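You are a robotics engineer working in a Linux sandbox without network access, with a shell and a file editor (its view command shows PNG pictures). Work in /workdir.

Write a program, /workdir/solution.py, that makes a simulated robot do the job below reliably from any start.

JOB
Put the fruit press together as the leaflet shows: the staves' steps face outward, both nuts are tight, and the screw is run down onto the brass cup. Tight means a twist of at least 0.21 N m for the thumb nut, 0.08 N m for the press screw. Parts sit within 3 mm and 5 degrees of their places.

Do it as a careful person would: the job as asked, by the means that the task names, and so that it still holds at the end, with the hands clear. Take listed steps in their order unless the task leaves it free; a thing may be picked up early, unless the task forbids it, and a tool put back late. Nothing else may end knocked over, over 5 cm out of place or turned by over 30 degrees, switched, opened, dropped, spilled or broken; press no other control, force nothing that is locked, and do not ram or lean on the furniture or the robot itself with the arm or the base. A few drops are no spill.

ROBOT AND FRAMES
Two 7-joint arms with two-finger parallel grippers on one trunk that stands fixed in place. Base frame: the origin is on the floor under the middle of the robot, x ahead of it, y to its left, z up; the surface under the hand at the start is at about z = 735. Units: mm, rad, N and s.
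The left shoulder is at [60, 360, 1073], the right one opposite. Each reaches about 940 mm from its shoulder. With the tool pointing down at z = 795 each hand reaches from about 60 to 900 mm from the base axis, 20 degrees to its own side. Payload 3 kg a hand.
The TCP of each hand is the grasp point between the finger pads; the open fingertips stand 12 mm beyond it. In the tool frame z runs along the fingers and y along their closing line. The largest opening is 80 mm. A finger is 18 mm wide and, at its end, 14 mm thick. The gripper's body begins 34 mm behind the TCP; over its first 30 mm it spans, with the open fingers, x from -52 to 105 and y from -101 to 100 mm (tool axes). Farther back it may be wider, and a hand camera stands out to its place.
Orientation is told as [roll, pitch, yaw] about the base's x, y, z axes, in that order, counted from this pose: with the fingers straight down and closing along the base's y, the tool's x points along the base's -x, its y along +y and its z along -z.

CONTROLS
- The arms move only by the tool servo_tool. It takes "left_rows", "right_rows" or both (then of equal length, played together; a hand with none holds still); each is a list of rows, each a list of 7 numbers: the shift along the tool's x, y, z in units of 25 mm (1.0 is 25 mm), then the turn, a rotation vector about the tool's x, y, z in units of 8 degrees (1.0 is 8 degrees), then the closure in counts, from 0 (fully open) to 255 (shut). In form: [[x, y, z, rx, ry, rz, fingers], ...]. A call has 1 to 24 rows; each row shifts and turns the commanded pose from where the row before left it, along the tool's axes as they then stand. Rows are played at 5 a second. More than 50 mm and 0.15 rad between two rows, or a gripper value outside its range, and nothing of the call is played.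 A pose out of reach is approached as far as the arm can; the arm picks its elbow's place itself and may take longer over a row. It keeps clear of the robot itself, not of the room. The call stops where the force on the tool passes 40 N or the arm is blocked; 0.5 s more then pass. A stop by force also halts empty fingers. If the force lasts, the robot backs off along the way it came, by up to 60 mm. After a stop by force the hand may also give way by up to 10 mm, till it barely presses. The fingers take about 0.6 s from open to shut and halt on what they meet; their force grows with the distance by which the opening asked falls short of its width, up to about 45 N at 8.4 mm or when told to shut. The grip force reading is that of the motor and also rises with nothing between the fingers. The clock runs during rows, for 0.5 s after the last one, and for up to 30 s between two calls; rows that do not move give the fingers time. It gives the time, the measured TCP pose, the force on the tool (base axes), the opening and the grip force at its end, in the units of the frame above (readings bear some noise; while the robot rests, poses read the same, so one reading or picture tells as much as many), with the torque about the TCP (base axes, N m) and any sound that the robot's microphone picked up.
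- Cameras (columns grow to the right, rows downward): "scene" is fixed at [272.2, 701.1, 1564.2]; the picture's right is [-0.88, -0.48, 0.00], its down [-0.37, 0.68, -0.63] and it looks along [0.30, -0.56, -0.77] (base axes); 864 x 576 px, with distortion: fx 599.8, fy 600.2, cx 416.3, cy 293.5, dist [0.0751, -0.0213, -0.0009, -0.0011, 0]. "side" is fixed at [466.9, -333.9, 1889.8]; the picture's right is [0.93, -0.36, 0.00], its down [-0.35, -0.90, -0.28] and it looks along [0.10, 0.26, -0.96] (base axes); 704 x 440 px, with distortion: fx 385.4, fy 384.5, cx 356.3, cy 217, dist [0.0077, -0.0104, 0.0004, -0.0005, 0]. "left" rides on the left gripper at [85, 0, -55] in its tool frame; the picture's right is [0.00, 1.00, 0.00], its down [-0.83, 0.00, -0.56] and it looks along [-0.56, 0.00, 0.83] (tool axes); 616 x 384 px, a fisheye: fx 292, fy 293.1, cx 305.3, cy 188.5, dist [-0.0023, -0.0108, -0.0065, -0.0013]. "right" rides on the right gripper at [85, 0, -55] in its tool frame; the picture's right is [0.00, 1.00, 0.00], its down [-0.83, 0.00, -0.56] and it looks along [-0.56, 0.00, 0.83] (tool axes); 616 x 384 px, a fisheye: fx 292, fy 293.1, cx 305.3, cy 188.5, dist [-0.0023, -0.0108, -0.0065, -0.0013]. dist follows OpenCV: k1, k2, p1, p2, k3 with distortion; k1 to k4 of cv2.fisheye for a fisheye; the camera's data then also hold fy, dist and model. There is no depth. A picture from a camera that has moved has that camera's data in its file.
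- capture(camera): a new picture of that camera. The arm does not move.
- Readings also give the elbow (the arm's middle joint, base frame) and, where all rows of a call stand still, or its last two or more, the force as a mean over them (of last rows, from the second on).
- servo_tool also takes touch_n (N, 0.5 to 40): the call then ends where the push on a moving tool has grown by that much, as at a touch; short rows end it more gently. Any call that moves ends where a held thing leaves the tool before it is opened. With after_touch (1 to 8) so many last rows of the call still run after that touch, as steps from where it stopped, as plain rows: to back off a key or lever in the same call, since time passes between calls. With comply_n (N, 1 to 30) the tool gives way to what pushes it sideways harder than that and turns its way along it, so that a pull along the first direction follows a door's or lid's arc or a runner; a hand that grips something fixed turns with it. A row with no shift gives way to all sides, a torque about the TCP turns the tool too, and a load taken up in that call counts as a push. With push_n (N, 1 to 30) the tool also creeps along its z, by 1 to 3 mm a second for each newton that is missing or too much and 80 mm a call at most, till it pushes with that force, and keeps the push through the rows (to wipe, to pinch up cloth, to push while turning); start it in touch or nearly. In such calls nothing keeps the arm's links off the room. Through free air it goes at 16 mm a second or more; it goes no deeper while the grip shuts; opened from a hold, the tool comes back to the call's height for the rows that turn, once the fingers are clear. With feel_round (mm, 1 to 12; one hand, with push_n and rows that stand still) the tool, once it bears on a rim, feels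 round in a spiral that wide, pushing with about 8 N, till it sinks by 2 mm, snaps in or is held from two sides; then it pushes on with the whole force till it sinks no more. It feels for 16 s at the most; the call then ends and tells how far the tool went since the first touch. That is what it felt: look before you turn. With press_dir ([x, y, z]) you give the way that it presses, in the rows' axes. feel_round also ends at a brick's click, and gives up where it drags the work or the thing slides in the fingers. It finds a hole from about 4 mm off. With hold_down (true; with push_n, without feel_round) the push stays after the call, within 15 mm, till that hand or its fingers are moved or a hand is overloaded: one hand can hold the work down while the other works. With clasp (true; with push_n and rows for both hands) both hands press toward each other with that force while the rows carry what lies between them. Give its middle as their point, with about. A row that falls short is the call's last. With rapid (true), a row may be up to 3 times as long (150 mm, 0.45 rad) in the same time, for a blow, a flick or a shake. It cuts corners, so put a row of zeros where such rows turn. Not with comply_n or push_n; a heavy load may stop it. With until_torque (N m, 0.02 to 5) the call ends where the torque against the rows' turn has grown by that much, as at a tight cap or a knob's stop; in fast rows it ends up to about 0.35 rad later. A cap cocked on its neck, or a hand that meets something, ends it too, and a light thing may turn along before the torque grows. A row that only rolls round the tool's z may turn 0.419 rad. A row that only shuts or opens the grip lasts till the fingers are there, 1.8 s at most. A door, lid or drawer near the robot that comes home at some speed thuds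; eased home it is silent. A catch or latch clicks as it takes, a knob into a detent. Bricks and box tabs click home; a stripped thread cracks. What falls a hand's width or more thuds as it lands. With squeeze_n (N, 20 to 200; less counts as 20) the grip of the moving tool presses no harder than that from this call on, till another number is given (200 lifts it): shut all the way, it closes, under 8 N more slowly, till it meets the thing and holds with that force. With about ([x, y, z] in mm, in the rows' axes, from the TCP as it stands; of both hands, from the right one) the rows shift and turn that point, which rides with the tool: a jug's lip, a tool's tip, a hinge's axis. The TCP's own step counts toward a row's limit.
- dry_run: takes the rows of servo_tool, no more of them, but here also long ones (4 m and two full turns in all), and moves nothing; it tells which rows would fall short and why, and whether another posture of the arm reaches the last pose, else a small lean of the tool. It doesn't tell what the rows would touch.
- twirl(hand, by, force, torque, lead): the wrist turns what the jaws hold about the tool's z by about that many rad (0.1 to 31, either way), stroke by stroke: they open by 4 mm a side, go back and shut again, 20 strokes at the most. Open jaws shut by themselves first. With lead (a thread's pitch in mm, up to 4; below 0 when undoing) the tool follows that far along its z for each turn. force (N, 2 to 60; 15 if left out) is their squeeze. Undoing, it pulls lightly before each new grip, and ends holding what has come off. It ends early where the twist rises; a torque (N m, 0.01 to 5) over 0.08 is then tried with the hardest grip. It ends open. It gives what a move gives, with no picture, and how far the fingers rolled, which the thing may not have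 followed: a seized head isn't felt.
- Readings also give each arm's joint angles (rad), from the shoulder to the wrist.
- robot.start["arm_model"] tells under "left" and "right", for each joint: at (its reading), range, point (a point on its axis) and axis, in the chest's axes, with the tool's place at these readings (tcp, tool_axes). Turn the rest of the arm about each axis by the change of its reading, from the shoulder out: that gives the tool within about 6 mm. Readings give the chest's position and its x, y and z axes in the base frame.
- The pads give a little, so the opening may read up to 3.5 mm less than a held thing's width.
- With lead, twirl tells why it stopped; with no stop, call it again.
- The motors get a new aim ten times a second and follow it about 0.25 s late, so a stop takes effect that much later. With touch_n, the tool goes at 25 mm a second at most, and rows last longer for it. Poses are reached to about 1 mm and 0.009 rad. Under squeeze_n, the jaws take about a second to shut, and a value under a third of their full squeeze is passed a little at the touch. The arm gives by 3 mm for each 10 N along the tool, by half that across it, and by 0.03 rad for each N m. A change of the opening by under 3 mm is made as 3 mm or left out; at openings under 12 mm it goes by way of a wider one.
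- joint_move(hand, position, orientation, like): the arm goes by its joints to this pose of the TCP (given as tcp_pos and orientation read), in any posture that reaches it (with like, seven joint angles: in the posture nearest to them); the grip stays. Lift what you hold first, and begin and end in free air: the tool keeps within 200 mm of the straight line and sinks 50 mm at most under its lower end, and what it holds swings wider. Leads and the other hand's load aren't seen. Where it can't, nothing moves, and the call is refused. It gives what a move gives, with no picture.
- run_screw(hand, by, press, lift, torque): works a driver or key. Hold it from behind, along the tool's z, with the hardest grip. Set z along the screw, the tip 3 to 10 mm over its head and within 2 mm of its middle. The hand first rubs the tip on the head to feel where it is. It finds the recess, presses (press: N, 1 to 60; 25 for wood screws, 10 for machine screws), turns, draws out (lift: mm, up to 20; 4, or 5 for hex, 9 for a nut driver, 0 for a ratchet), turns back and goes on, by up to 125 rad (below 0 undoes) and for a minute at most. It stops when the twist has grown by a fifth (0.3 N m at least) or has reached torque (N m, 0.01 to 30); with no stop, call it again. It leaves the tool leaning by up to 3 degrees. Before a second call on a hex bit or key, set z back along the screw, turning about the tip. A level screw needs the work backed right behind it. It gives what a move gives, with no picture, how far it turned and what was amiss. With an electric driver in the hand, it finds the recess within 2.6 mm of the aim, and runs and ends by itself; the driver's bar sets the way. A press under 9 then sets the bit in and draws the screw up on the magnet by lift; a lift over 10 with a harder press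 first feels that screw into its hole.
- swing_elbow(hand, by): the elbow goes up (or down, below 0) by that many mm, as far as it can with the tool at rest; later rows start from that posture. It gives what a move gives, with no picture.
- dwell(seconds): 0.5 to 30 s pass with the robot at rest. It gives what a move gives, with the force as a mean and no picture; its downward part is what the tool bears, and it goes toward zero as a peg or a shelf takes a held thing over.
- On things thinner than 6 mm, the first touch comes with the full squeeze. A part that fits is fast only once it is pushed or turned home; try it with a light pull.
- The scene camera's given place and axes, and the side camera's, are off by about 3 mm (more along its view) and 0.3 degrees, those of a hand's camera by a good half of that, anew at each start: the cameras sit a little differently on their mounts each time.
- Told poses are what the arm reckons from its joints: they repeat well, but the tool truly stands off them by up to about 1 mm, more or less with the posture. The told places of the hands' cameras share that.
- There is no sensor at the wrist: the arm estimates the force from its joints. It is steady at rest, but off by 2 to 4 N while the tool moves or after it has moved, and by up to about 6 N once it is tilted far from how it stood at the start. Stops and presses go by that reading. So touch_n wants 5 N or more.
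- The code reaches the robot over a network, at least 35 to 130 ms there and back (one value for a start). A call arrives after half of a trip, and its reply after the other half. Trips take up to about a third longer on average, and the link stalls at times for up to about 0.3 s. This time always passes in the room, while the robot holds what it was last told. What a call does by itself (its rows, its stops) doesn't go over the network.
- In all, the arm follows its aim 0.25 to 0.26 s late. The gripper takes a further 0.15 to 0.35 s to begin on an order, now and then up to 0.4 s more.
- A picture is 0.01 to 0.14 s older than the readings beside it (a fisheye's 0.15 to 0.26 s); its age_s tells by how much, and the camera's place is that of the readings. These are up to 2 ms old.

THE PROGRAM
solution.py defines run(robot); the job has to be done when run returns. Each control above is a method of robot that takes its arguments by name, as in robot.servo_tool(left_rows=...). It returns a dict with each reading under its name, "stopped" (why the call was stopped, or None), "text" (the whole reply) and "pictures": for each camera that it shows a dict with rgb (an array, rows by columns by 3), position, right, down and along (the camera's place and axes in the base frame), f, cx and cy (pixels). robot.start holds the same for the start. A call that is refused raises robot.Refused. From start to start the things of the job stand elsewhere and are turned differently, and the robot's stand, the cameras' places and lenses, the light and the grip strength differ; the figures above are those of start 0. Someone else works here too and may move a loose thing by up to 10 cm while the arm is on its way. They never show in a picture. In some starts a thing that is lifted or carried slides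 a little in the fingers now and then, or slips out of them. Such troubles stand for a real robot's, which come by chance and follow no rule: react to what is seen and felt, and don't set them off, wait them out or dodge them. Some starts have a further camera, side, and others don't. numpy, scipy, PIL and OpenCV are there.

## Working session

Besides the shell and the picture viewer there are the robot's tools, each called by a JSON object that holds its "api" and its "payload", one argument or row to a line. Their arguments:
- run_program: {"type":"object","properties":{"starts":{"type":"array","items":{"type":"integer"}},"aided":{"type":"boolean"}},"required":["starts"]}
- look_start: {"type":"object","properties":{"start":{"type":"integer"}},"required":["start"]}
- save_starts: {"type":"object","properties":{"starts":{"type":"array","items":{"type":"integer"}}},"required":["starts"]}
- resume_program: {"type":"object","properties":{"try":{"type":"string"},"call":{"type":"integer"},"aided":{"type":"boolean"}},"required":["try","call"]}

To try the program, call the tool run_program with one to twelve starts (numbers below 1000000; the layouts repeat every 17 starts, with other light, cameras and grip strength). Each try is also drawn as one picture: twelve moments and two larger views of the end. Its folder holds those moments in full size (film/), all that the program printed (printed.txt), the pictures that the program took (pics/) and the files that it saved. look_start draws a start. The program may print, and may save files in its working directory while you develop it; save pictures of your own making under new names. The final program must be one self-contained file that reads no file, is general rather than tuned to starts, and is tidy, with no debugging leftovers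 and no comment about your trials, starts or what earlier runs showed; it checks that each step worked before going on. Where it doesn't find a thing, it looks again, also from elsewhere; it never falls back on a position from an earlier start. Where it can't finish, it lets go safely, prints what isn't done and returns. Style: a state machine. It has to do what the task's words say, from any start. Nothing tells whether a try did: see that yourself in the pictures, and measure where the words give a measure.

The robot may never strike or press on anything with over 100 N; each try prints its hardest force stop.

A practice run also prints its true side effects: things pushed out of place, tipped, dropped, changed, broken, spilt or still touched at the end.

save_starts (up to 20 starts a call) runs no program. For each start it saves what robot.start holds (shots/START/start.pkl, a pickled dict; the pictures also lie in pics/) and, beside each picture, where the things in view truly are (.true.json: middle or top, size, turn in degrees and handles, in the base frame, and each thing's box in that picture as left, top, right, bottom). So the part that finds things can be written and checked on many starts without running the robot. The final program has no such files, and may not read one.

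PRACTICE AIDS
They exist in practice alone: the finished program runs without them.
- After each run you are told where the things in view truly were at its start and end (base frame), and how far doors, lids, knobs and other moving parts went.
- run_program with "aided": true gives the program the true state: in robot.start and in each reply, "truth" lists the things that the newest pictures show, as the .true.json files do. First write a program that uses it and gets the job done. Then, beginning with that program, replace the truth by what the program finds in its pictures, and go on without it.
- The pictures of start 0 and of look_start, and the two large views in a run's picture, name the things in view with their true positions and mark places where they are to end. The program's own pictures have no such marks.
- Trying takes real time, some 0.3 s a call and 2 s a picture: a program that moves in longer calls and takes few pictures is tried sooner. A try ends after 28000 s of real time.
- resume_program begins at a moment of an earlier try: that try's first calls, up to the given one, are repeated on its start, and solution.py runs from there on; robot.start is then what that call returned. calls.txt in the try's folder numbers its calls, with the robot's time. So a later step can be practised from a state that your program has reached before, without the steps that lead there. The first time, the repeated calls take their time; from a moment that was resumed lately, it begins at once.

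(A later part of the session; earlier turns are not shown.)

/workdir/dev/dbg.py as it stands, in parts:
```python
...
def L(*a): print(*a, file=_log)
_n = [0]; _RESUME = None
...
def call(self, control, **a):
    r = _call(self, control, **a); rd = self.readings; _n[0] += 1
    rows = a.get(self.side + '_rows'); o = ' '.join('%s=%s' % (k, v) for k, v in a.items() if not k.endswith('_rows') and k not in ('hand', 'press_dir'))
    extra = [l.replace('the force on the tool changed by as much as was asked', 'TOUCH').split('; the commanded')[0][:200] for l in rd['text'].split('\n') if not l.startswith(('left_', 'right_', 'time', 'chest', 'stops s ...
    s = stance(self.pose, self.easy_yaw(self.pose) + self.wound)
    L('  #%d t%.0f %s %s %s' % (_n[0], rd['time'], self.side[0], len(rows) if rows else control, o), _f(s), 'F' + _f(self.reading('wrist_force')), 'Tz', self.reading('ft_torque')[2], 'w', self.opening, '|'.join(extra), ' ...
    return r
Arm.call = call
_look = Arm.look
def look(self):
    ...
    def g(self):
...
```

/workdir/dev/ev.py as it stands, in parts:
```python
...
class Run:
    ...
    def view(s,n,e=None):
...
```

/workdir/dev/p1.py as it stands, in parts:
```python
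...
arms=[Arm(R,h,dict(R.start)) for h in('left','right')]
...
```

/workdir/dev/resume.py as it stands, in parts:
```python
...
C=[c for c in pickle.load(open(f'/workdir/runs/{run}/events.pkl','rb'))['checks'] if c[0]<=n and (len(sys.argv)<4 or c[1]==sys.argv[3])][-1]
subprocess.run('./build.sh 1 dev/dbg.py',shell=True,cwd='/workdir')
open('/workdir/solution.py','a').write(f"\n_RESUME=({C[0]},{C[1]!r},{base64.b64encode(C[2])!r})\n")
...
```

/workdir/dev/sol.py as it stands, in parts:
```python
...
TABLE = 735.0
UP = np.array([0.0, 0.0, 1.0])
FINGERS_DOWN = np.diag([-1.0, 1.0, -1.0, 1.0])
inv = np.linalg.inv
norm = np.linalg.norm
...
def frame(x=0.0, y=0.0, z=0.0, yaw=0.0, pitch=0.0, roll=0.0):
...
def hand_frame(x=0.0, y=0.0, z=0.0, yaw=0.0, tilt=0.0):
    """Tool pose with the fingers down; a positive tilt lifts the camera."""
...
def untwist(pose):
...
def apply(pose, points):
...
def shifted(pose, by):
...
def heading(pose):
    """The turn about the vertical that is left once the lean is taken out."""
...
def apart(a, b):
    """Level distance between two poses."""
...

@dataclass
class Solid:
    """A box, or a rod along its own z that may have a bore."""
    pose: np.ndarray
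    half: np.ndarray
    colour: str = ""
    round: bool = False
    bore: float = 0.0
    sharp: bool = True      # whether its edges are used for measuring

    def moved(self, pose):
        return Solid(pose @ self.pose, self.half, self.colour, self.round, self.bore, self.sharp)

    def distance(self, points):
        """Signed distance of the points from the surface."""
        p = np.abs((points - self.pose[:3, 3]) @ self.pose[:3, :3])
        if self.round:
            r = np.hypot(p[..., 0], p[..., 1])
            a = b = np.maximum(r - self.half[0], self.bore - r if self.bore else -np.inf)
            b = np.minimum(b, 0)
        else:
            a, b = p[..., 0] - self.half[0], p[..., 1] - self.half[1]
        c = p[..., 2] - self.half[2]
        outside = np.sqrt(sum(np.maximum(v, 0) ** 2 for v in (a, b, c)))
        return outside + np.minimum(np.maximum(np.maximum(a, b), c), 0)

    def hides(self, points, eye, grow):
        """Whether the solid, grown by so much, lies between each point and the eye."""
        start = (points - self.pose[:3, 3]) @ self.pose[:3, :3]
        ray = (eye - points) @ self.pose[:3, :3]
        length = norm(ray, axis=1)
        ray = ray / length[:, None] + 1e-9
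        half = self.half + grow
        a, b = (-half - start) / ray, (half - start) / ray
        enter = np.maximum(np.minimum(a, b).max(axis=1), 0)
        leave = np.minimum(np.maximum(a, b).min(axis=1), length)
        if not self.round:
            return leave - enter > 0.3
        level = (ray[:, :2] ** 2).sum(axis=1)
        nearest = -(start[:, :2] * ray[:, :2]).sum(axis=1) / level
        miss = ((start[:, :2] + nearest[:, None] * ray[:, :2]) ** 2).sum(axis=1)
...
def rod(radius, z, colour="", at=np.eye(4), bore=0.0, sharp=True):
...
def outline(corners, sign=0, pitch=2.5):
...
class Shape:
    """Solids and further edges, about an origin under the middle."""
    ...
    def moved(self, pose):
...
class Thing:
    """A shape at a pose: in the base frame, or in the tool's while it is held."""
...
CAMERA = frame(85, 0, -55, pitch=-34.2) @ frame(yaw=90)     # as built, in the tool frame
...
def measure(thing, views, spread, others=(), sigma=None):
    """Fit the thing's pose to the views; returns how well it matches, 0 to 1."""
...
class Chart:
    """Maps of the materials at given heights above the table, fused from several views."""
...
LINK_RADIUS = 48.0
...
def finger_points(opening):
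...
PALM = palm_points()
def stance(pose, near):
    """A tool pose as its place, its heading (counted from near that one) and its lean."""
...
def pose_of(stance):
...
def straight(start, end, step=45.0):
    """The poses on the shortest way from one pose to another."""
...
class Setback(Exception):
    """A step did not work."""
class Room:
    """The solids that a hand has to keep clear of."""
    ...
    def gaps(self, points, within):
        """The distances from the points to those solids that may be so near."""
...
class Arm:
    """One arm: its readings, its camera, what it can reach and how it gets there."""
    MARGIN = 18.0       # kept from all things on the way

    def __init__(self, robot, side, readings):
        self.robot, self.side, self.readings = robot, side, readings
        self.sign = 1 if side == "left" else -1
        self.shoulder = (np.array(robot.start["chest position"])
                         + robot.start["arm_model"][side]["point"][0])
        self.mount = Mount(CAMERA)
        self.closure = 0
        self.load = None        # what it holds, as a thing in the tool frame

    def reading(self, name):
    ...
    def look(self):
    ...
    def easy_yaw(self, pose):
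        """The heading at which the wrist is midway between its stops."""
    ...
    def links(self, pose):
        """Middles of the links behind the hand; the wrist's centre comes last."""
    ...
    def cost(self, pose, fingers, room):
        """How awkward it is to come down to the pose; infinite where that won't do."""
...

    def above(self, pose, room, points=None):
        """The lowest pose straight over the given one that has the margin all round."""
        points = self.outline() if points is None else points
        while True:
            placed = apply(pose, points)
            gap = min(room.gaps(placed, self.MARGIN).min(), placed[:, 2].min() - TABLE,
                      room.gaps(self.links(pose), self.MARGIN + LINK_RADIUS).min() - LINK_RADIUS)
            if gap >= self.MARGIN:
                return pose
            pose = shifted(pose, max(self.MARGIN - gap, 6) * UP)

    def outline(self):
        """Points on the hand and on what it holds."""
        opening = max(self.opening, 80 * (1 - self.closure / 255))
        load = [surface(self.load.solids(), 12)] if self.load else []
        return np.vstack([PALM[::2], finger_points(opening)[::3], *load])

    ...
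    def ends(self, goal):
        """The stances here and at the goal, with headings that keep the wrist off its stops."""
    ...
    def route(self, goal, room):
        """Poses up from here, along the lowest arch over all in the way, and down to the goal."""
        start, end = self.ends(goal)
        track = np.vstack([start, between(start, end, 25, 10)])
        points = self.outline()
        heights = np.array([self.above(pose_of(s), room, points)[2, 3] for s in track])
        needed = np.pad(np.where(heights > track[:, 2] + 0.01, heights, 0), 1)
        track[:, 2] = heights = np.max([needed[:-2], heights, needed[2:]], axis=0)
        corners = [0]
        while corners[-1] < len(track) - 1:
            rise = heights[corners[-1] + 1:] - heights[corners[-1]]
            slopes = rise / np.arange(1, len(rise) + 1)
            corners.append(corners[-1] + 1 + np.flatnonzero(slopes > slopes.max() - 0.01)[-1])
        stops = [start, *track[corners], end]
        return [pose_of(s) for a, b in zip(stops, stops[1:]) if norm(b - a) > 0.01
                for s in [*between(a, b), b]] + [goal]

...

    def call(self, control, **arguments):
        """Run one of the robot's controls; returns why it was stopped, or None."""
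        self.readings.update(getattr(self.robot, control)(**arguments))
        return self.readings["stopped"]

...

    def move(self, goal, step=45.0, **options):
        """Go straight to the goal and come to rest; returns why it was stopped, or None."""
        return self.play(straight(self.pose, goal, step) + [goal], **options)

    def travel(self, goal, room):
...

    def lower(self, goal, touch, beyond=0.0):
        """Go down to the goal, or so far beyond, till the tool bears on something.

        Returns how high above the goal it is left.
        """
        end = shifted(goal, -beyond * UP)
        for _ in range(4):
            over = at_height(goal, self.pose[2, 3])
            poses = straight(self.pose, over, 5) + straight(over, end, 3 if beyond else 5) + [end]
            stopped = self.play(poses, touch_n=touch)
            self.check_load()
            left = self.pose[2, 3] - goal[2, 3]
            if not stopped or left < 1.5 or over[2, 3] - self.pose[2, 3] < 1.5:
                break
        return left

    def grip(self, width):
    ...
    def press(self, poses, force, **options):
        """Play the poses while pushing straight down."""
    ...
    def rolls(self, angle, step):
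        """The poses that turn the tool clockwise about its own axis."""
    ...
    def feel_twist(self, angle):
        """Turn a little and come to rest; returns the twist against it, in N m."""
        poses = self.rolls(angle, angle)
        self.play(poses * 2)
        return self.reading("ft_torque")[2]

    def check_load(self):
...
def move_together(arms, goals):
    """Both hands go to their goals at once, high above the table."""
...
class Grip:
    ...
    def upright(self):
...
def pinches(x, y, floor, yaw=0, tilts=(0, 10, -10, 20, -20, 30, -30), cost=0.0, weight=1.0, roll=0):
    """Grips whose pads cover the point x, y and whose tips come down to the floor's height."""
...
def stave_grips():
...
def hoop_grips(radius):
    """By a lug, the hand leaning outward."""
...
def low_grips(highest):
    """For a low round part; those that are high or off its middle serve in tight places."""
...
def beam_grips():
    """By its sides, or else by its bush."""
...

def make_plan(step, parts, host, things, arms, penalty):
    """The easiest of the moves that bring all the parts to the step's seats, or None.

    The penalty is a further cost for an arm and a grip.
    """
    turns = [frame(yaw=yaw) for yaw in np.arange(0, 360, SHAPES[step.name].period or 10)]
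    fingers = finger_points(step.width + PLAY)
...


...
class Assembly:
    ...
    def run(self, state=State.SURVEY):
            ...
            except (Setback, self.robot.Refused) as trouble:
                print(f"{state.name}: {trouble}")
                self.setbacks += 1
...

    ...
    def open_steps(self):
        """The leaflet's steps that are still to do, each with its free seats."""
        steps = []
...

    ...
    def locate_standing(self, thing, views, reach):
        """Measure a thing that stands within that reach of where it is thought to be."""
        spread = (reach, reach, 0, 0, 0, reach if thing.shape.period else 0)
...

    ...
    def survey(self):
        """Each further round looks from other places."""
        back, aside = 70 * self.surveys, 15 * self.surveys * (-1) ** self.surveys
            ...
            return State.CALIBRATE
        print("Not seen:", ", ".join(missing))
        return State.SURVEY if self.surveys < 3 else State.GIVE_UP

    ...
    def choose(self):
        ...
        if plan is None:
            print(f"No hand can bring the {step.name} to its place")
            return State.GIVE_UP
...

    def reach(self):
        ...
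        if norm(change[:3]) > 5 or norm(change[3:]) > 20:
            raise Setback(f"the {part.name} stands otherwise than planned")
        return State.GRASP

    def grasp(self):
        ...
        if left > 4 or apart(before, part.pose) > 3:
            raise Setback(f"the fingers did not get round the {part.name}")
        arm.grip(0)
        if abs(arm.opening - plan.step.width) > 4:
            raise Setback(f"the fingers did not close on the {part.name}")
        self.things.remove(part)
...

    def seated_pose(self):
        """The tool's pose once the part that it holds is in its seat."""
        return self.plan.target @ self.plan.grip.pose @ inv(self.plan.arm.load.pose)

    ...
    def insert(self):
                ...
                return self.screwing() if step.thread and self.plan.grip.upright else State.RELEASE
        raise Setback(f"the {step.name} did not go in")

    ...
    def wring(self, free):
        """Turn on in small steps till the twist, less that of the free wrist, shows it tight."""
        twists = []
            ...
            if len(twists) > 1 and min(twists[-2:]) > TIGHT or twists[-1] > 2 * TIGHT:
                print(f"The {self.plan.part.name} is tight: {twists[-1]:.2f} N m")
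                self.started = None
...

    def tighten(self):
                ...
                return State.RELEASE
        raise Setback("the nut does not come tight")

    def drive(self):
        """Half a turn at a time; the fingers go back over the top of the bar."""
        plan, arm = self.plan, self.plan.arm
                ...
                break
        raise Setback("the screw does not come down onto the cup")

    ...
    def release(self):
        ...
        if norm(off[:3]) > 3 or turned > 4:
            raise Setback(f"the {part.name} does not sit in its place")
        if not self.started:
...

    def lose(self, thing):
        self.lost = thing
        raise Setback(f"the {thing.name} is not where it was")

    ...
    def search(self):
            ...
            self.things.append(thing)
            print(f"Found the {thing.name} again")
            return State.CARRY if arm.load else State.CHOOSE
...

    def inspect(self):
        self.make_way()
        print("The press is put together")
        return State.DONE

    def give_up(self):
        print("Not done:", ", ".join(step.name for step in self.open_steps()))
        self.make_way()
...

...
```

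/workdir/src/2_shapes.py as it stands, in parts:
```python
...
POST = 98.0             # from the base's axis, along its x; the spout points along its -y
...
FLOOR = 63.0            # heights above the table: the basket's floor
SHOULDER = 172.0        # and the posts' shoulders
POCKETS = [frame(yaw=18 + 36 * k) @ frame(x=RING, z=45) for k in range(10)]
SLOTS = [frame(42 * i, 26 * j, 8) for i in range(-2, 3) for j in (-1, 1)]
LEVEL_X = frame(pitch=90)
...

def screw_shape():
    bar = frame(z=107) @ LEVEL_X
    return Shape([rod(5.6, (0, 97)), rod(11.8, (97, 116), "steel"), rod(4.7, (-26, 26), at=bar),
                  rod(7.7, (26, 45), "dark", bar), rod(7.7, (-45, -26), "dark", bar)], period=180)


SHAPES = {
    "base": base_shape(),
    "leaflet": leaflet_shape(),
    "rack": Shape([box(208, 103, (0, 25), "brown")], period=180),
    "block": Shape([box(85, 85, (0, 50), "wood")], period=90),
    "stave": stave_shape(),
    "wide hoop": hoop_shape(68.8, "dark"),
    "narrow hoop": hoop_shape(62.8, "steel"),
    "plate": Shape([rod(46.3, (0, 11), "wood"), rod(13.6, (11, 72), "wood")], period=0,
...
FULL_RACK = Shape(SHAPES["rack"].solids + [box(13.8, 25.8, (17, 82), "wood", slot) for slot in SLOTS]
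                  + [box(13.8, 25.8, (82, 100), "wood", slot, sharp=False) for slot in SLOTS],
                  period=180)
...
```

View /workdir/out/a.png

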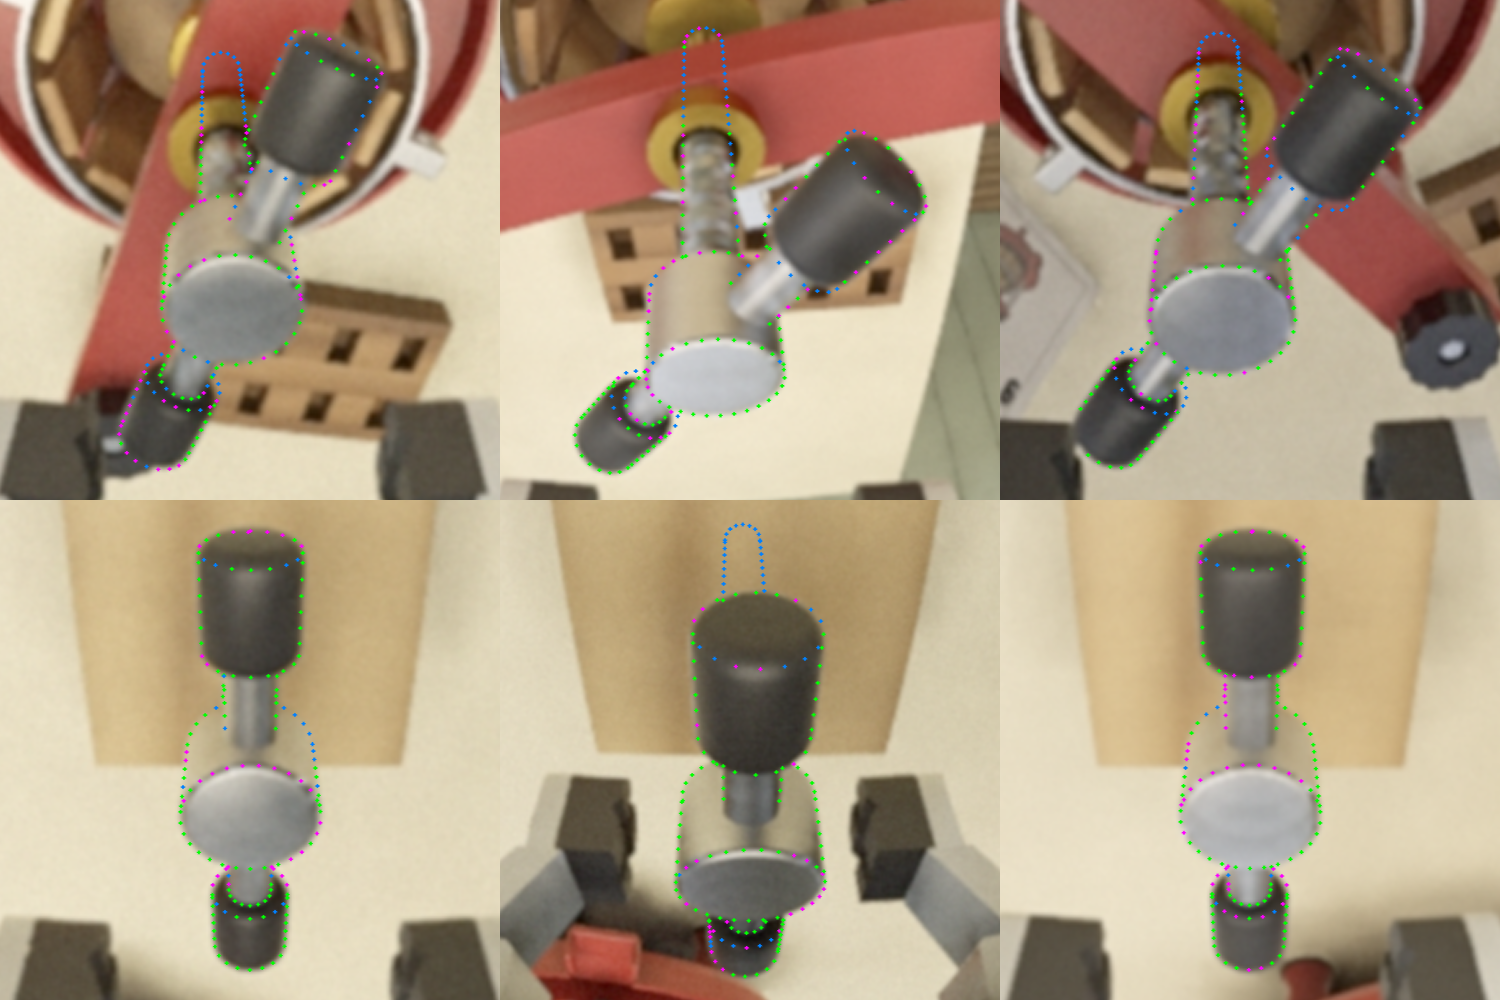

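```bash
cd /workdir && cat > dev/sub.py <<'E'
def sub(path, old, new, count=1):
    path='/workdir/src/'+path; s=open(path).read(); assert old in s, (path, old); open(path,'w').write(s.replace(old,new,count))
def between(path, a, b, new):
    path='/workdir/src/'+path; s=open(path).read(); i=s.index(a); j=s.index(b,i) if b else len(s); open(path,'w').write(s[:i]+new+s[j:])
E
cd dev && python3 - <<'E'
from sub import *
between('2_shapes.py','def screw_shape','SHAPES = {','''def screw_shape():
    bar = frame(z=109) @ LEVEL_X
    return Shape([rod(5.6, (0, 99.3)), rod(11.7, (99.3, 117.8), "steel"), rod(4.2, (-27, 27), at=bar),
                  rod(7.5, (27, 44), "dark", bar), rod(7.5, (-44, -27), "dark", bar)], period=180)


''')
sub('5_arms.py','''    MARGIN = 18.0       # kept from all things on the way
''','''    MARGIN = 18.0       # kept from all things on the way
    CRUISE = 80.0       # and from the table
''')
between('5_arms.py','    def above(self','    def outline(self','''    def above(self, pose, room, points=None, floor=MARGIN):
        """The lowest pose straight over the given one that has the margin all round."""
        points = self.outline() if points is None else points
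        pose = shifted(pose, max(0, TABLE + floor - apply(pose, points)[:, 2].min()) * UP)
        while True:
            gap = min(room.gaps(apply(pose, points), self.MARGIN).min(),
                      room.gaps(self.links(pose), self.MARGIN + LINK_RADIUS).min() - LINK_RADIUS)
            if gap >= self.MARGIN - 0.01:
                return pose
            pose = shifted(pose, max(self.MARGIN - gap, 6) * UP)

''')
sub('5_arms.py','''        heights = np.array([self.above(pose_of(s), room, points)[2, 3] for s in track])
''','''        floor = self.CRUISE if apart(self.pose, goal) > 30 else self.MARGIN
        heights = np.array([self.above(pose_of(s), room, points, floor)[2, 3] for s in track])
''')
between('5_arms.py','    def call(self','    def move(self','''    def can_carry(self, pick, put):
        """Whether the arm, from its present posture, would get to the one pose and the other."""
        here, end = self.ends(put)
        low, lift = stance(pick, here[3]), np.r_[100 * UP, 0, 0, 0]
        stops = [here, low, low + lift, end + lift, end]
        poses = [pose_of(s) for a, b in zip(stops, stops[1:]) for s in between(a, b, 150, 25)]
        reply = self.robot.dry_run(**{f"{self.side}_rows": self.rows(poses)})
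        return f"{self.side} hand would fall short" not in reply

    def call(self, control, **arguments):
        """Run one of the robot's controls; returns whether it ended early."""
        reply = getattr(self.robot, control)(**arguments)
        self.readings.update(reply)
        return bool(reply["stopped"]) or "out of reach" in reply["text"]

    def play(self, poses, **options):
        rows = self.rows(poses)
        return any(self.call("servo_tool", **{f"{self.side}_rows": rows[i:i + 24]}, **options)
                   for i in range(0, len(rows), 24))

''')
sub('5_arms.py','come to rest; returns why it was stopped, or None."""','come to rest; returns whether it ended early."""')
sub('5_arms.py','''    def lower(self''','''    def park(self, room):
        """Go high and aside, and bring the elbow back up if it has swung out."""
        rest = hand_frame(400, 560 * self.sign, 1130)
        if apart(self.pose, rest) > 20:
            self.travel(rest, room)
        if abs(self.reading("joint angles")[2]) > 0.5:
            self.call("joint_move", hand=self.side, position=rest[:3, 3].tolist(),
                      orientation=[0, 0, 0], like=[-0.5, -0.4, 0, 2.4, 0, 1.1, -0.5])

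    def lower(self''')

between('6_plans.py','@dataclass\nclass Step','def make_plan','''@dataclass
class Step:
    """One kind of part and where it goes."""
    name: str
    host: str           # the thing that takes it
    seats: list         # its poses in the host's frame
    depth: float        # how far above its seat it begins to go in
    width: float        # of the place where it is held
    grips: list
    thread: float = 0.0     # how much of that depth it is screwed down

    def __post_init__(self):
        room = Room([Thing(self.name, SHAPES[self.name], np.eye(4))])
        self.grips = [grip for grip in self.grips
                      if room.gaps(apply(grip.approach, PALM), 8).min() > 5
                      and room.gaps((grip.pose @ CAMERA)[None, :3, 3], 40).min() > 36]


STEPS = [
    Step("stave", "base", POCKETS, 18, 8, stave_grips()),
    Step("wide hoop", "base", [frame(z=FLOOR, yaw=90)], 82, 9.8, hoop_grips(68.8)),
    Step("narrow hoop", "base", [frame(z=127, yaw=90)], 18, 9.8, hoop_grips(62.8)),
    Step("plate", "base", [frame(z=FLOOR)], 82, 27.2, pinches(0, 0, 53)),
    Step("cup", "plate", [frame(z=59.5)], 12.5, 35.6, low_grips(8)),
    Step("beam", "base", [frame(z=SHOULDER)], 32, 29.8, beam_grips()),
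    Step("nut", "base", [frame(x, z=190) for x in (-POST, POST)], 14.5, 30.5, low_grips(8), 7.5),
    Step("screw", "beam", [frame(z=-32)], 58, 23.4, pinches(0, 0, 100, weight=20), 21),
]
PLAY = 16.0     # how much wider than a part the fingers open
TABLETOP = Thing("table", Shape([]), np.eye(4))


@dataclass
class Plan:
    """Which arm takes which part where, and how it holds it."""
    step: Step
    arm: Arm
    part: Thing
    grip: Grip
    host: Thing
    seat: np.ndarray    # the part's pose to be, in the host's frame
    tries: int = 0

    @property
    def target(self):
        return self.host.pose @ self.seat

    def reversed(self):
        """The plan that puts the part back where it was taken from."""
        return Plan(replace(self.step, depth=52, thread=0), self.arm, self.part, self.grip,
                    TABLETOP, self.part.pose)


''')
E
cat > ../src/7_machine.py <<'E'
# ---------------------------------------------------------------- the state machine

class State(Enum):
    SURVEY = auto()         # look the table over
    CALIBRATE = auto()      # fit each hand's camera on the base
    CHOOSE = auto()         # plan the next move
    REACH = auto()          # go above the part and measure it
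    GRASP = auto()
    CARRY = auto()
    ALIGN = auto()          # measure the part in the fingers and the place that takes it
    INSERT = auto()
    TIGHTEN = auto()        # a nut
    DRIVE = auto()          # the screw
    RELEASE = auto()        # let go and check
    RECOVER = auto()        # after a step that did not work
    SEARCH = auto()         # for a thing that is not where it was
    INSPECT = auto()
    GIVE_UP = auto()
    DONE = auto()


INVENTORY = {"base": 1, "leaflet": 1, "rack": 1, "screw": 1, "beam": 1, "wide hoop": 1,
             "narrow hoop": 1, "plate": 1, "cup": 1, "nut": 2}
LOOKOUTS = [(660, 140, 1110, 10), (440, 140, 1130, 15),     # x, sideways, z and tilt
            (440, -140, 1130, 15), (660, -140, 1110, 10)]
SEEN = 0.25             # the least match that counts as seeing a thing
SURE = 0.45             # a match that needs no wider search
NUT_PITCH = 1.25
SCREW_PITCH = 4.0
TIGHT = 0.3             # N m, for the nuts and the screw


class Assembly:
    def __init__(self, robot):
        self.robot = robot
        readings = dict(robot.start)
        self.arms = [Arm(robot, side, readings) for side in ("left", "right")]
        self.things = []        # all that stands on the table
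        self.fitted = []        # the parts that are in their places
        self.started = None     # a nut or the screw that sits on its thread
        self.overview = []
        self.plan = None
        self.lost = None
        self.surveys = 0
        self.setbacks = 0       # since the last part was fitted
        self.failures = Counter()

    def run(self, state=State.SURVEY):
        while state is not State.DONE:
            try:
                state = getattr(self, state.name.lower())()
            except (Setback, self.robot.Refused) as trouble:
                print(f"{state.name}: {trouble}")
                self.setbacks += 1
                if state is State.GIVE_UP:
                    return
                state = State.RECOVER if self.plan and self.setbacks < 12 else State.GIVE_UP

    # What is known

    def named(self, name):
        return [thing for thing in self.things if thing.name == name]

    def room(self):
        return Room(self.things)

    def open_steps(self):
        """The leaflet's steps that are still to do, each with its free seats."""
        steps = []
        for step in STEPS:
            taken = [part.pose for part in self.fitted if part.name == step.name]
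            seats = [seat for seat in step.seats if not any(
                apart(self.named(step.host)[0].pose @ seat, pose) < 15 for pose in taken)]
            if seats:
                steps.append(replace(step, seats=seats))
        return steps

    def locate(self, thing, views, spread, sigma=None, guesses=None):
        """Measure a thing from each guess at its pose, and keep the best if it is seen there.

        Returns the match.
        """
        before = thing.pose
        others = [t for t in self.things + [arm.load for arm in self.arms] if t and t is not thing]
        rated = []
        for thing.pose in guesses or [before]:
            rated.append((measure(thing, views, spread, others, sigma), thing.pose))
        match, pose = max(rated, key=lambda entry: entry[0])
        thing.pose = pose if match >= SEEN else before
        if thing.name == "base":
            for part in self.fitted:
                part.pose = thing.pose @ inv(before) @ part.pose
        return match

    def locate_standing(self, thing, views, reach):
        """Measure a thing that stands within that reach of where it is thought to be."""
        turns = {"stave": (0, 180), "nut": (0, 10, -10)}.get(thing.name, [0])
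        reach = min(reach, 3) if thing.name == "stave" else reach
        return self.locate(thing, views, (reach, reach, 0, 0, 0, 6 if thing.shape.period else 0),
                           guesses=[thing.pose @ frame(yaw=turn) for turn in turns])

    def find(self, chart, name, count):
        shape = FULL_RACK if name == "rack" else SHAPES[name]
        turns = np.arange(-60, 61, 2) if name == "leaflet" else None
        for thing in chart.find(name, self.things, count, shape, turns):
            thing.shape = SHAPES[name]
            self.things.append(thing)
            if name == "rack":
                self.things += [Thing("stave", SHAPES["stave"], thing.pose @ slot) for slot in SLOTS]
            if name == "screw":
                self.things.append(Thing("block", SHAPES["block"], thing.pose))

    def make_way(self, arm=None):
        for other in self.arms:
            if other is not arm:
                other.park(self.room())

    def lose(self, thing):
        self.lost = thing
        return Setback(f"the {thing.name} is not where it was")

    # Getting ready

    def survey(self):
        """Each further round looks from other places."""
        back, aside = 70 * self.surveys, 15 * self.surveys * (-1) ** self.surveys
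        for x, y, z, tilt in LOOKOUTS:
            move_together(self.arms, [hand_frame(x - back / 2, y + 290 * arm.sign, z, aside, tilt)
                                      for arm in self.arms])
            self.overview += [arm.look() for arm in self.arms]
        self.surveys += 1
        for arm in self.arms:
            calibrate(arm.mount, [view for view in self.overview if view.mount is arm.mount])
        chart = Chart(self.overview)
        for name, count in INVENTORY.items():
            if len(self.named(name)) < count:
                self.find(chart, name, count - len(self.named(name)))
        missing = [name for name, count in INVENTORY.items() if len(self.named(name)) < count]
        if not missing:
            return State.CALIBRATE
        print("Not seen:", ", ".join(missing))
        return State.SURVEY if self.surveys < 3 else State.GIVE_UP

    def calibrate(self):
        base, = self.named("base")
        for arm in reversed(self.arms):
            self.make_way(arm)
            views = [view for view in self.overview if view.mount is arm.mount]
            toward = frame(*base.pose[:2, 3], TABLE, arm.easy_yaw(base.pose) + 45 * arm.sign)
            for turn, opening in ((-75 * arm.sign, 50), (75 * arm.sign, 28)):
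                arm.opening = opening
                lookout = toward @ frame(-90, yaw=turn) @ hand_frame(-60, 0, 253)
                arm.travel(arm.above(lookout, self.room()), self.room())
                views.append(arm.look())
            calibrate(arm.mount, views, base)
        for thing in self.things[1:]:
            self.locate_standing(thing, self.overview, 8 if thing.name == "block" else 3)
        return State.CHOOSE

    # Fitting a part

    def choose(self):
        steps = self.open_steps()
        if not steps:
            return State.INSPECT
        step = steps[0]
        host, = self.named(step.host)
        parts = [part for part in self.named(step.name) if part not in self.fitted]
        if self.started:
            parts = [self.started]
            seat = min(step.seats, key=lambda seat: apart(host.pose @ seat, self.started.pose))
            step = replace(step, seats=[seat], grips=[grip for grip in step.grips if grip.upright])
        busy = self.plan.arm if self.plan else self.arms[0]
        plan = make_plan(step, parts, host, self.things, self.arms,
                         lambda arm, grip: 3 * self.failures[arm, grip] + 1.5 * (arm is not busy))
        if plan is None:
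            print(f"No hand can bring the {step.name} to its place")
            return State.GIVE_UP
        self.plan = plan
        return State.REACH

    def reach(self):
        plan, arm, part = self.plan, self.plan.arm, self.plan.part
        self.make_way(arm)
        arm.opening = plan.step.width + PLAY
        pick = part.pose @ plan.grip.approach
        arm.travel(arm.above(shifted(pick, 45 * UP), self.room()), self.room())
        if self.locate_standing(part, [arm.look()], 6) < SEEN:
            raise self.lose(part)
        change = untwist(inv(pick) @ part.pose @ plan.grip.approach)
        if norm(change[:3]) > 5 or norm(change[3:]) > 20:
            raise Setback(f"the {part.name} stands otherwise than planned")
        if self.setbacks < 4 and not arm.can_carry(pick, plan.target @ plan.grip.pose):
            arm.park(self.room())
            raise Setback(f"the {arm.side} arm would fall short with the {part.name}")
        return State.GRASP

    def grasp(self):
        plan, arm, part = self.plan, self.plan.arm, self.plan.part
        before = part.pose
        left = arm.lower(part.pose @ plan.grip.approach, touch=8)
        if self.locate_standing(part, [arm.look()], 3) < SEEN:
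            raise self.lose(part)
        if left > 4 or apart(before, part.pose) > 3:
            raise Setback(f"the fingers did not get round the {part.name}")
        arm.grip(0)
        if abs(arm.opening - plan.step.width) > 4:
            raise Setback(f"the fingers did not close on the {part.name}")
        self.things.remove(part)
        arm.load = Thing(part.name, part.shape.moved(inv(plan.grip.pose)), np.eye(4), held=True)
        return self.screwing() if part is self.started else State.CARRY

    def seated_pose(self):
        """The tool's pose once the part that it holds is in its seat."""
        return self.plan.target @ self.plan.grip.pose @ inv(self.plan.arm.load.pose)

    def held_pose(self):
        return self.plan.arm.pose @ self.plan.arm.load.pose @ inv(self.plan.grip.pose)

    def carry(self):
        arm = self.plan.arm
        arm.move(shifted(arm.pose, 24 * UP), step=8)
        arm.check_load()
        over = shifted(self.seated_pose(), (self.plan.step.depth + 8) * UP)
        arm.travel(arm.above(over, self.room()), self.room())
        return State.ALIGN

    def align(self):
        """A part that has slid in the fingers is searched for more widely."""
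        plan, arm, load = self.plan, self.plan.arm, self.plan.arm.load
        views, before = [arm.look()], load.pose
        spread, sigma = (3, 0.5, 3, 1, 3, 1), (1.5, 0.3, 1, 0.6, 1.5, 0.6)
        match = self.locate(load, views, spread, sigma)
        if match < SURE:
            slides = itertools.product((0, -6, 6), (0, -6, 6), (0, -6, 6, -12, 12))
            match = self.locate(load, views, spread, sigma, [load.pose] + [
                before @ frame(x, 0, z, pitch=turn) for x, z, turn in slides])
        if plan.host is TABLETOP:
            return State.INSERT
        if match < SEEN:
            raise Setback(f"the {load.name} is not seen in the fingers")
        if self.locate(plan.host, views, (2, 2, 1, 0, 0, 1), (0.8, 0.8, 0.5, 0, 0, 0.5)) < SEEN:
            raise self.lose(plan.host)
        if norm(untwist(inv(before) @ load.pose)) > 5:
            fingers = finger_points(plan.step.width + 4)
            if arm.cost(self.seated_pose(), fingers, self.room()) == math.inf:
                self.plan = plan.reversed()
            raise Setback(f"the {load.name} has slid in the fingers")
        return State.INSERT

    def insert(self):
        plan, arm, step = self.plan, self.plan.arm, self.plan.step
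        goal, depth = shifted(self.seated_pose(), step.thread * UP), step.depth - step.thread
        if arm.lower(shifted(goal, (depth + 4) * UP), touch=10) < 3:
            if 2 < arm.lower(goal, touch=6, beyond=4) < depth + 4:
                arm.press([arm.pose] * 2, 8, feel_round=3)
                arm.check_load()
        if arm.pose[2, 3] - goal[2, 3] > 2 and (plan.host is not TABLETOP or plan.tries < 2):
            raise Setback(f"the {step.name} did not go in")
        if step.thread:
            self.started = plan.part
        return self.screwing() if step.thread and plan.grip.upright else State.RELEASE

    def let_go(self):
        plan, arm = self.plan, self.plan.arm
        if arm.load:
            plan.part.pose, arm.load = self.held_pose(), None
            self.things.append(plan.part)
        arm.grip(plan.step.width + PLAY)
        top = arm.above(shifted(arm.pose, 45 * UP), self.room())
        start = shifted(arm.pose, 16 * UP)
        arm.play(straight(arm.pose, start, 8) + straight(start, top) + [top] * 2)

    def release(self):
        plan, part = self.plan, self.plan.part
        self.let_go()
        if plan.host is TABLETOP:
            part.pose = plan.seat
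            return State.CHOOSE
        target = shifted(plan.target, plan.step.thread * UP if self.started else 0)
        pose = frame(*part.pose[:2, 3], target[2, 3], heading(part.pose))
        turns = {"nut": (0, 10, -10), "screw": range(-40, 41, 8)}.get(part.name, [0])
        if self.locate(part, [plan.arm.look()], (3, 3, 3, 2, 2, 5), (1, 1, 1, 1, 1, 2),
                       [pose @ frame(yaw=turn) for turn in turns]) < SEEN:
            raise self.lose(part)
        off = untwist(inv(target) @ part.pose)
        keyed = part.shape.period and not plan.step.thread
        if apart(target, part.pose) > 3 or abs(off[2]) > 3 or keyed and abs(off[5]) > 4:
            self.started = part if plan.step.thread else None
            raise Setback(f"the {part.name} does not sit in its place")
        if not self.started:
            self.fitted.append(part)
            self.setbacks = 0
        return State.CHOOSE

    # Threads

    def screwing(self):
        return State.TIGHTEN if self.plan.part.name == "nut" else State.DRIVE

    def wring(self, free):
        """Turn on in small steps till the twist, less that of the free wrist, shows it tight."""
        twists = []
        while len(twists) < 14 and self.plan.arm.wound > -150:
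            twists.append(self.plan.arm.feel_twist(2.5) - free)
            if len(twists) > 1 and min(twists[-2:]) > TIGHT or twists[-1] > 2 * TIGHT:
                print(f"The {self.plan.part.name} is tight: {twists[-1]:.2f} N m")
                self.started = None
                return True
        return False

    def tighten(self):
        arm = self.plan.arm
        for _ in range(6):
            if not arm.call("twirl", hand=arm.side, by=31, lead=NUT_PITCH, torque=TIGHT):
                continue
            arm.opening = self.plan.step.width + PLAY
            if arm.wound < -90:
                arm.play(arm.rolls(-90, 20))
            free = np.mean([arm.feel_twist(2.5) for _ in range(4)][1:])
            arm.grip(0)
            if self.wring(free):
                return State.RELEASE
        raise Setback("the nut does not come tight")

    def drive(self):
        """Half a turn at a time; the fingers go back over the top of the bar."""
        plan, arm = self.plan, self.plan.arm
        hold = hand_frame(*arm.pose[:3, 3], heading(arm.pose @ FINGERS_DOWN))
        bottom = self.seated_pose()[2, 3]
        free = [arm.feel_twist(5)]
        for _ in range(18):
            while arm.wound > -80:
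                near = hold[2, 3] - bottom < 4.5
                stopped = arm.press(arm.rolls(min(arm.wound + 90, 96 if near else 200),
                                              4 if near else 15), 4, until_torque=0.25)
                if stopped and self.wring(np.median(free)):
                    return State.RELEASE
            free.append(arm.reading("ft_torque")[2])
            turned = (heading(hold @ inv(arm.pose)) + 20) % 360 - 20
            hold = shifted(hold @ frame(yaw=turned - 180), -SCREW_PITCH * turned / 360 * UP)
            arm.grip(plan.step.width + 10)
            arm.play([shifted(arm.pose, 24 * UP)] * 2)
            arm.play(arm.rolls(-180, 20))
            arm.lower(hold, touch=8)
            arm.grip(0)
            if abs(arm.opening - plan.step.width) > 4:
                break
        raise Setback("the screw does not come down onto the cup")

    # When something has gone wrong

    def recover(self):
        plan, arm = self.plan, self.plan.arm
        plan.tries += 1
        if arm.load and arm.opening < 3 and not self.started:
            self.lost, plan.part.pose, arm.load = plan.part, self.held_pose(), None
        if arm.load and not self.started:
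            if self.lost:
                return State.SEARCH
            if plan.tries > 3 and plan.host is not TABLETOP:
                self.failures[arm, plan.grip] += 1
                self.plan = plan.reversed()
            return State.CARRY
        self.failures[arm, plan.grip] += 1
        self.let_go()
        return State.SEARCH if self.lost else State.CHOOSE

    def look_round(self, arm, centre):
        """Three views of the table about that pose."""
        if not arm.load:
            arm.opening = 80
        toward = frame(*centre[:2, 3], TABLE, arm.easy_yaw(centre) + 45 * arm.sign)
        views = []
        for turn in (0, 60, -60):
            lookout = toward @ frame(-60, yaw=turn) @ hand_frame(-40, 0, 280, 0, 10)
            arm.travel(arm.above(lookout, self.room()), self.room())
            views.append(arm.look())
        return views

    def homes(self, name):
        """The places that would hold a thing of that name upright."""
        poses = [host.pose @ seat for step in self.open_steps()[:1] if step.name == name
                 for host in self.named(step.host) for seat in step.seats]
        if name == "stave":
            poses += [self.named("rack")[0].pose @ slot for slot in SLOTS]
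            poses += [pose @ frame(yaw=180) for pose in poses]
        return [pose for pose in poses if all(apart(pose, t.pose) > 9 for t in self.named(name))]

    def search(self):
        thing, arm = self.lost, self.plan.arm
        if thing in self.things:
            self.things.remove(thing)
        x, y, _ = thing.pose[:3, 3]
        views = self.look_round(arm, thing.pose)
        guesses = [pose for pose in self.homes(thing.name) if apart(pose, thing.pose) < 120]
        spread = (3, 3, 0, 0, 0, 6 if thing.shape.period else 0)
        if not guesses or self.locate(thing, views, spread, guesses=guesses) < 0.35:
            chart = Chart(views, (x - 220, x + 220), (y - 220, y + 220))
            found = chart.find(thing.name, self.things)
            if not found:
                return State.GIVE_UP
            thing.pose = found[0].pose
        self.lost = None
        self.things.append(thing)
        print(f"Found the {thing.name} again")
        return State.CARRY if arm.load else State.CHOOSE

    # The end

    def inspect(self):
        self.make_way()
        print("The press is put together")
        return State.DONE

    def give_up(self):
        print("Not done:", ", ".join(step.name for step in self.open_steps()))
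        self.make_way()
        return State.DONE


def run(robot):
    Assembly(robot).run()
E
cd .. && python3 - <<'E'
s=open('dev/dbg.py').read()
s=s.replace("('left_', 'right_', 'time', 'chest', 'stops so')","('left_', 'right_', 'time', 'chest', 'stops so', 'left joints allow', 'right joints allow')")
s=s.replace("'|'.join(extra), '' if r or 'stopped' not in '|'.join(extra) else 'NOTFLAGGED')","'q3 %.0f' % math.degrees(self.reading('joint angles')[2]) if abs(self.reading('joint angles')[2]) > .7 else '', '|'.join(extra))")
s=s.replace("_look = Arm.look","""_cc = Arm.can_carry
def can_carry(self, a, b):
    real = self.robot
    class R:
        def dry_run(_, **k):
            r = real.dry_run(**k); _n[0] += 1
            if _n[0] < 30 or any('short' in x for x in r): L('  #%d dry' % _n[0], len(list(k.values())[0]), [x[:300] for x in r['text'].split('\\n') if not x.startswith(('left_', 'right_', 'time', 'chest'))])
            return r
    self.robot = R()
    try: return _cc(self, a, b)
    finally: self.robot = real
Arm.can_carry = can_carry
_look = Arm.look""")
open('dev/dbg.py','w').write(s)
E
./build.sh 1 dev/dbg.py; cd dev; python3 - <<'E'
from sol import *
for s in STEPS: print(s.name,len(s.grips),sorted({(round(g.pose[0,3]),round(stance(g.pose,0)[5]),g.roll) for g in s.grips if g.roll==0 and abs(stance(g.pose,0)[3])<1}) if s.name in('beam','screw','plate','cup') else '')
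E
cat p1.py; time python3 p1.py 2>&1 | tail -30 | cut -c1-200
```

```text
stave 36 
wide hoop 10 
narrow hoop 10 
plate 7 [(-3, -30, 0), (-2, -20, 0), (-1, -10, 0), (0, 0, 0), (1, 10, 0), (2, 20, 0), (3, 30, 0)]
cup 17 [(-5, 0, 0), (-4, 6, 0), (-4, 12, 0), (-3, -30, 0), (-3, 15, 0), (-3, 22, 0), (-2, -20, 0), (-1, -10, 0), (0, 0, 0), (1, 6, 0), (1, 10, 0), (1, 12, 0), (2, 15, 0), (2, 20, 0), (2, 22, 0), (3, 30, 0)]
beam 156 [(-53, -30, 0), (-52, -20, 0), (-51, -10, 0), (-50, 0, 0), (-49, 10, 0), (-48, 20, 0), (-47, 30, 0), (-26, -10, 0), (-25, 0, 0), (-24, 10, 0), (-23, 20, 0), (-22, 30, 0), (-1, -10, 0), (0, 0, 0), (1, 10, 0), (2, 20, 0), (3, 30, 0), (24, -10, 0), (25, 0, 0), (26, 10, 0), (27, 20, 0), (28, 30, 0), (49, -10, 0), (50, 0, 0), (51, 10, 0), (52, 20, 0), (53, 30, 0)]
nut 17 
screw 7 [(-3, -30, 0), (-2, -20, 0), (-1, -10, 0), (0, 0, 0), (1, 10, 0), (2, 20, 0), (3, 30, 0)]
from dv import *
import sys
F={}
for k in '01': F.update(pickle.load(open(f'found{k}.pkl','rb')))
class R: start=pickle.load(open('/workdir/shots/0/start.pkl','rb'))
arms=[Arm(R,h,dict(R.start)) for h in('left','right')]
print(untwist(inv(NOM)@CAMERA),len(PALM),len(finger_points(24)))
for s in sorted(F):
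    W=[Thing(n,SHAPES[n],p) for n,p in F[s]]; N={t.name:t for t in W}; t0=time.time(); txt=[]; last=None
    r=N['rack']
    for t in W:
        if t.name=='stave' and abs(wrap(heading(t.pose)-180))>90: t.pose=t.pose@frame(yaw=180)
    for st in STEPS:
        parts=[t for t in W if t.name==st.name]; seats=list(st.seats); d=''; worst=0
        while parts:
            p=make_plan(replace(st,seats=seats),parts,N[st.host],W,arms,lambda a,n:1.0*(a is not last))
            if p is None:
                d+=' NONE%d'%len(parts)
                for t,se in zip(parts,seats): t.pose=N[st.host].pose@se
                break
            f=finger_points(st.width+PLAY); rm=Room([t for t in W if t is not p.part])
            c=(p.arm.cost(p.part.pose@p.grip.approach,f,rm),p.arm.cost(N[st.host].pose@p.seat@p.grip.pose,f,rm)); worst=max(worst,*c)
            tl=math.degrees(math.asin(p.grip.pose[2,0]))
            d+=p.arm.side[0]+('%d'%round(tl) if abs(tl)>1 else ''); last=p.arm; d+='R'*(p.grip.roll!=0)+('*%.0f'%p.grip.cost if p.grip.cost>3 else '')
            p.part.pose=N[st.host].pose@p.seat; parts.remove(p.part); seats=[x for x in seats if apart(x,p.seat)>1]
        txt.append('%s %s/%.0f'%(st.name[:3],d,worst))
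    print(s%17,' | '.join(txt),'%.0fs'%(time.time()-t0))
[ 0. -0.  0. -0. -0. -0.] 1310 520
0 sta rrrrr-10r10ll-10l-10r-10/4 | wid l20/4 | nar l-10/1 | pla r/2 | cup r*5/6 | bea r*4/1 | nut rr/1 | scr r/1 13s
1 sta rrr-10r10r10rr-10l-10r20r/4 | wid r20/2 | nar l-10/1 | pla r/2 | cup r/2 | bea r20R*6/2 | nut rr/1 | scr r/1 11s
2 sta rrrr-10r10r-20ll-20l-20r10/4 | wid l20/3 | nar l-10/1 | pla r/2 | cup r/3 | bea r/1 | nut rr-10/1 | scr r/1 10s
3 sta lll-10l10ll10l-20r10r-10l-10/10 | wid l20/2 | nar l-10/1 | pla l/3 | cup l-10/3 | bea r-10/1 | nut rr-20/2 | scr r/4 11s
4 sta lll-10l10rr-10ll-10ll/2 | wid l20/2 | nar l10/2 | pla l/2 | cup r6*5/8 | bea r10*4/3 | nut rr/1 | scr r/1 11s
5 sta rrr-10r10r10rl-10lr-10r/4 | wid l20/2 | nar l10/1 | pla r/2 | cup r/2 | bea r/1 | nut rr/1 | scr r/1 11s
6 sta lll10l-10r-10r10r-20r-10l-20l10/3 | wid l20/2 | nar l10/1 | pla r/2 | cup r-10/7 | bea r/4 | nut rr/7 | scr r/1 11s
7 sta lllll10ll-10l10l-10l20/1 | wid l20/1 | nar l-10/1 | pla l/2 | cup r/3 | bea r/1 | nut rr/2 | scr r/1 14s
8 sta rrr-10r10r10l-10r-10rr20r/4 | wid l20/2 | nar l-10/1 | pla r/2 | cup r-10/3 | bea r10/3 | nut rr/1 | scr r/1 12s
9 sta lllll-10rr-10r-10l-10l/3 | wid l20/2 | nar l10/2 | pla l/2 | cup r/3 | bea r20R*6/2 | nut rr/1 | scr r/1 12s
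10 sta lll-10ll10ll10l-10ll/3 | wid l20/2 | nar l10/1 | pla l/2 | cup l15*11/103 | bea r-10/1 | nut rl/1 | scr r/2 11s
11 sta lll-10l10rr-10r10rll/2 | wid l20/1 | nar l10/1 | pla l/2 | cup r10/4 | bea r-20*5/1 | nut rr/1 | scr r/1 15s
12 sta rrrr-10r-20ll-10r-10r20r-10/4 | wid r20/2 | nar l-20/1 | pla r/2 | cup r/3 | bea r-20R*10/9 | nut rr/1 | scr r/1 11s
13 sta lll10l-10rr10r-10lll/2 | wid l20/1 | nar l-10/1 | pla l/2 | cup r/2 | bea r/1 | nut rr/1 | scr r/1 13s
14 sta ll-10l10l-10l20r-10r10r-10l10r/4 | wid l20/2 | nar l10/1 | pla r/2 | cup r-10/3 | bea r/1 | nut rr-10/1 | scr r/1 13s
15 sta lll-10l10l-10rr-10rll/2 | wid l20/1 | nar l10/1 | pla l/2 | cup r/2 | bea r*4/1 | nut r10r10/1 | scr r/1 13s
16 sta lll-10rr-10r10r-10rll/3 | wid l20/2 | nar l10/1 | pla r/2 | cup r/2 | bea r/1 | nut rr-10/1 | scr r/1 14s
real	3m26.413s
user	3m24.118s
sys	0m0.101s
```

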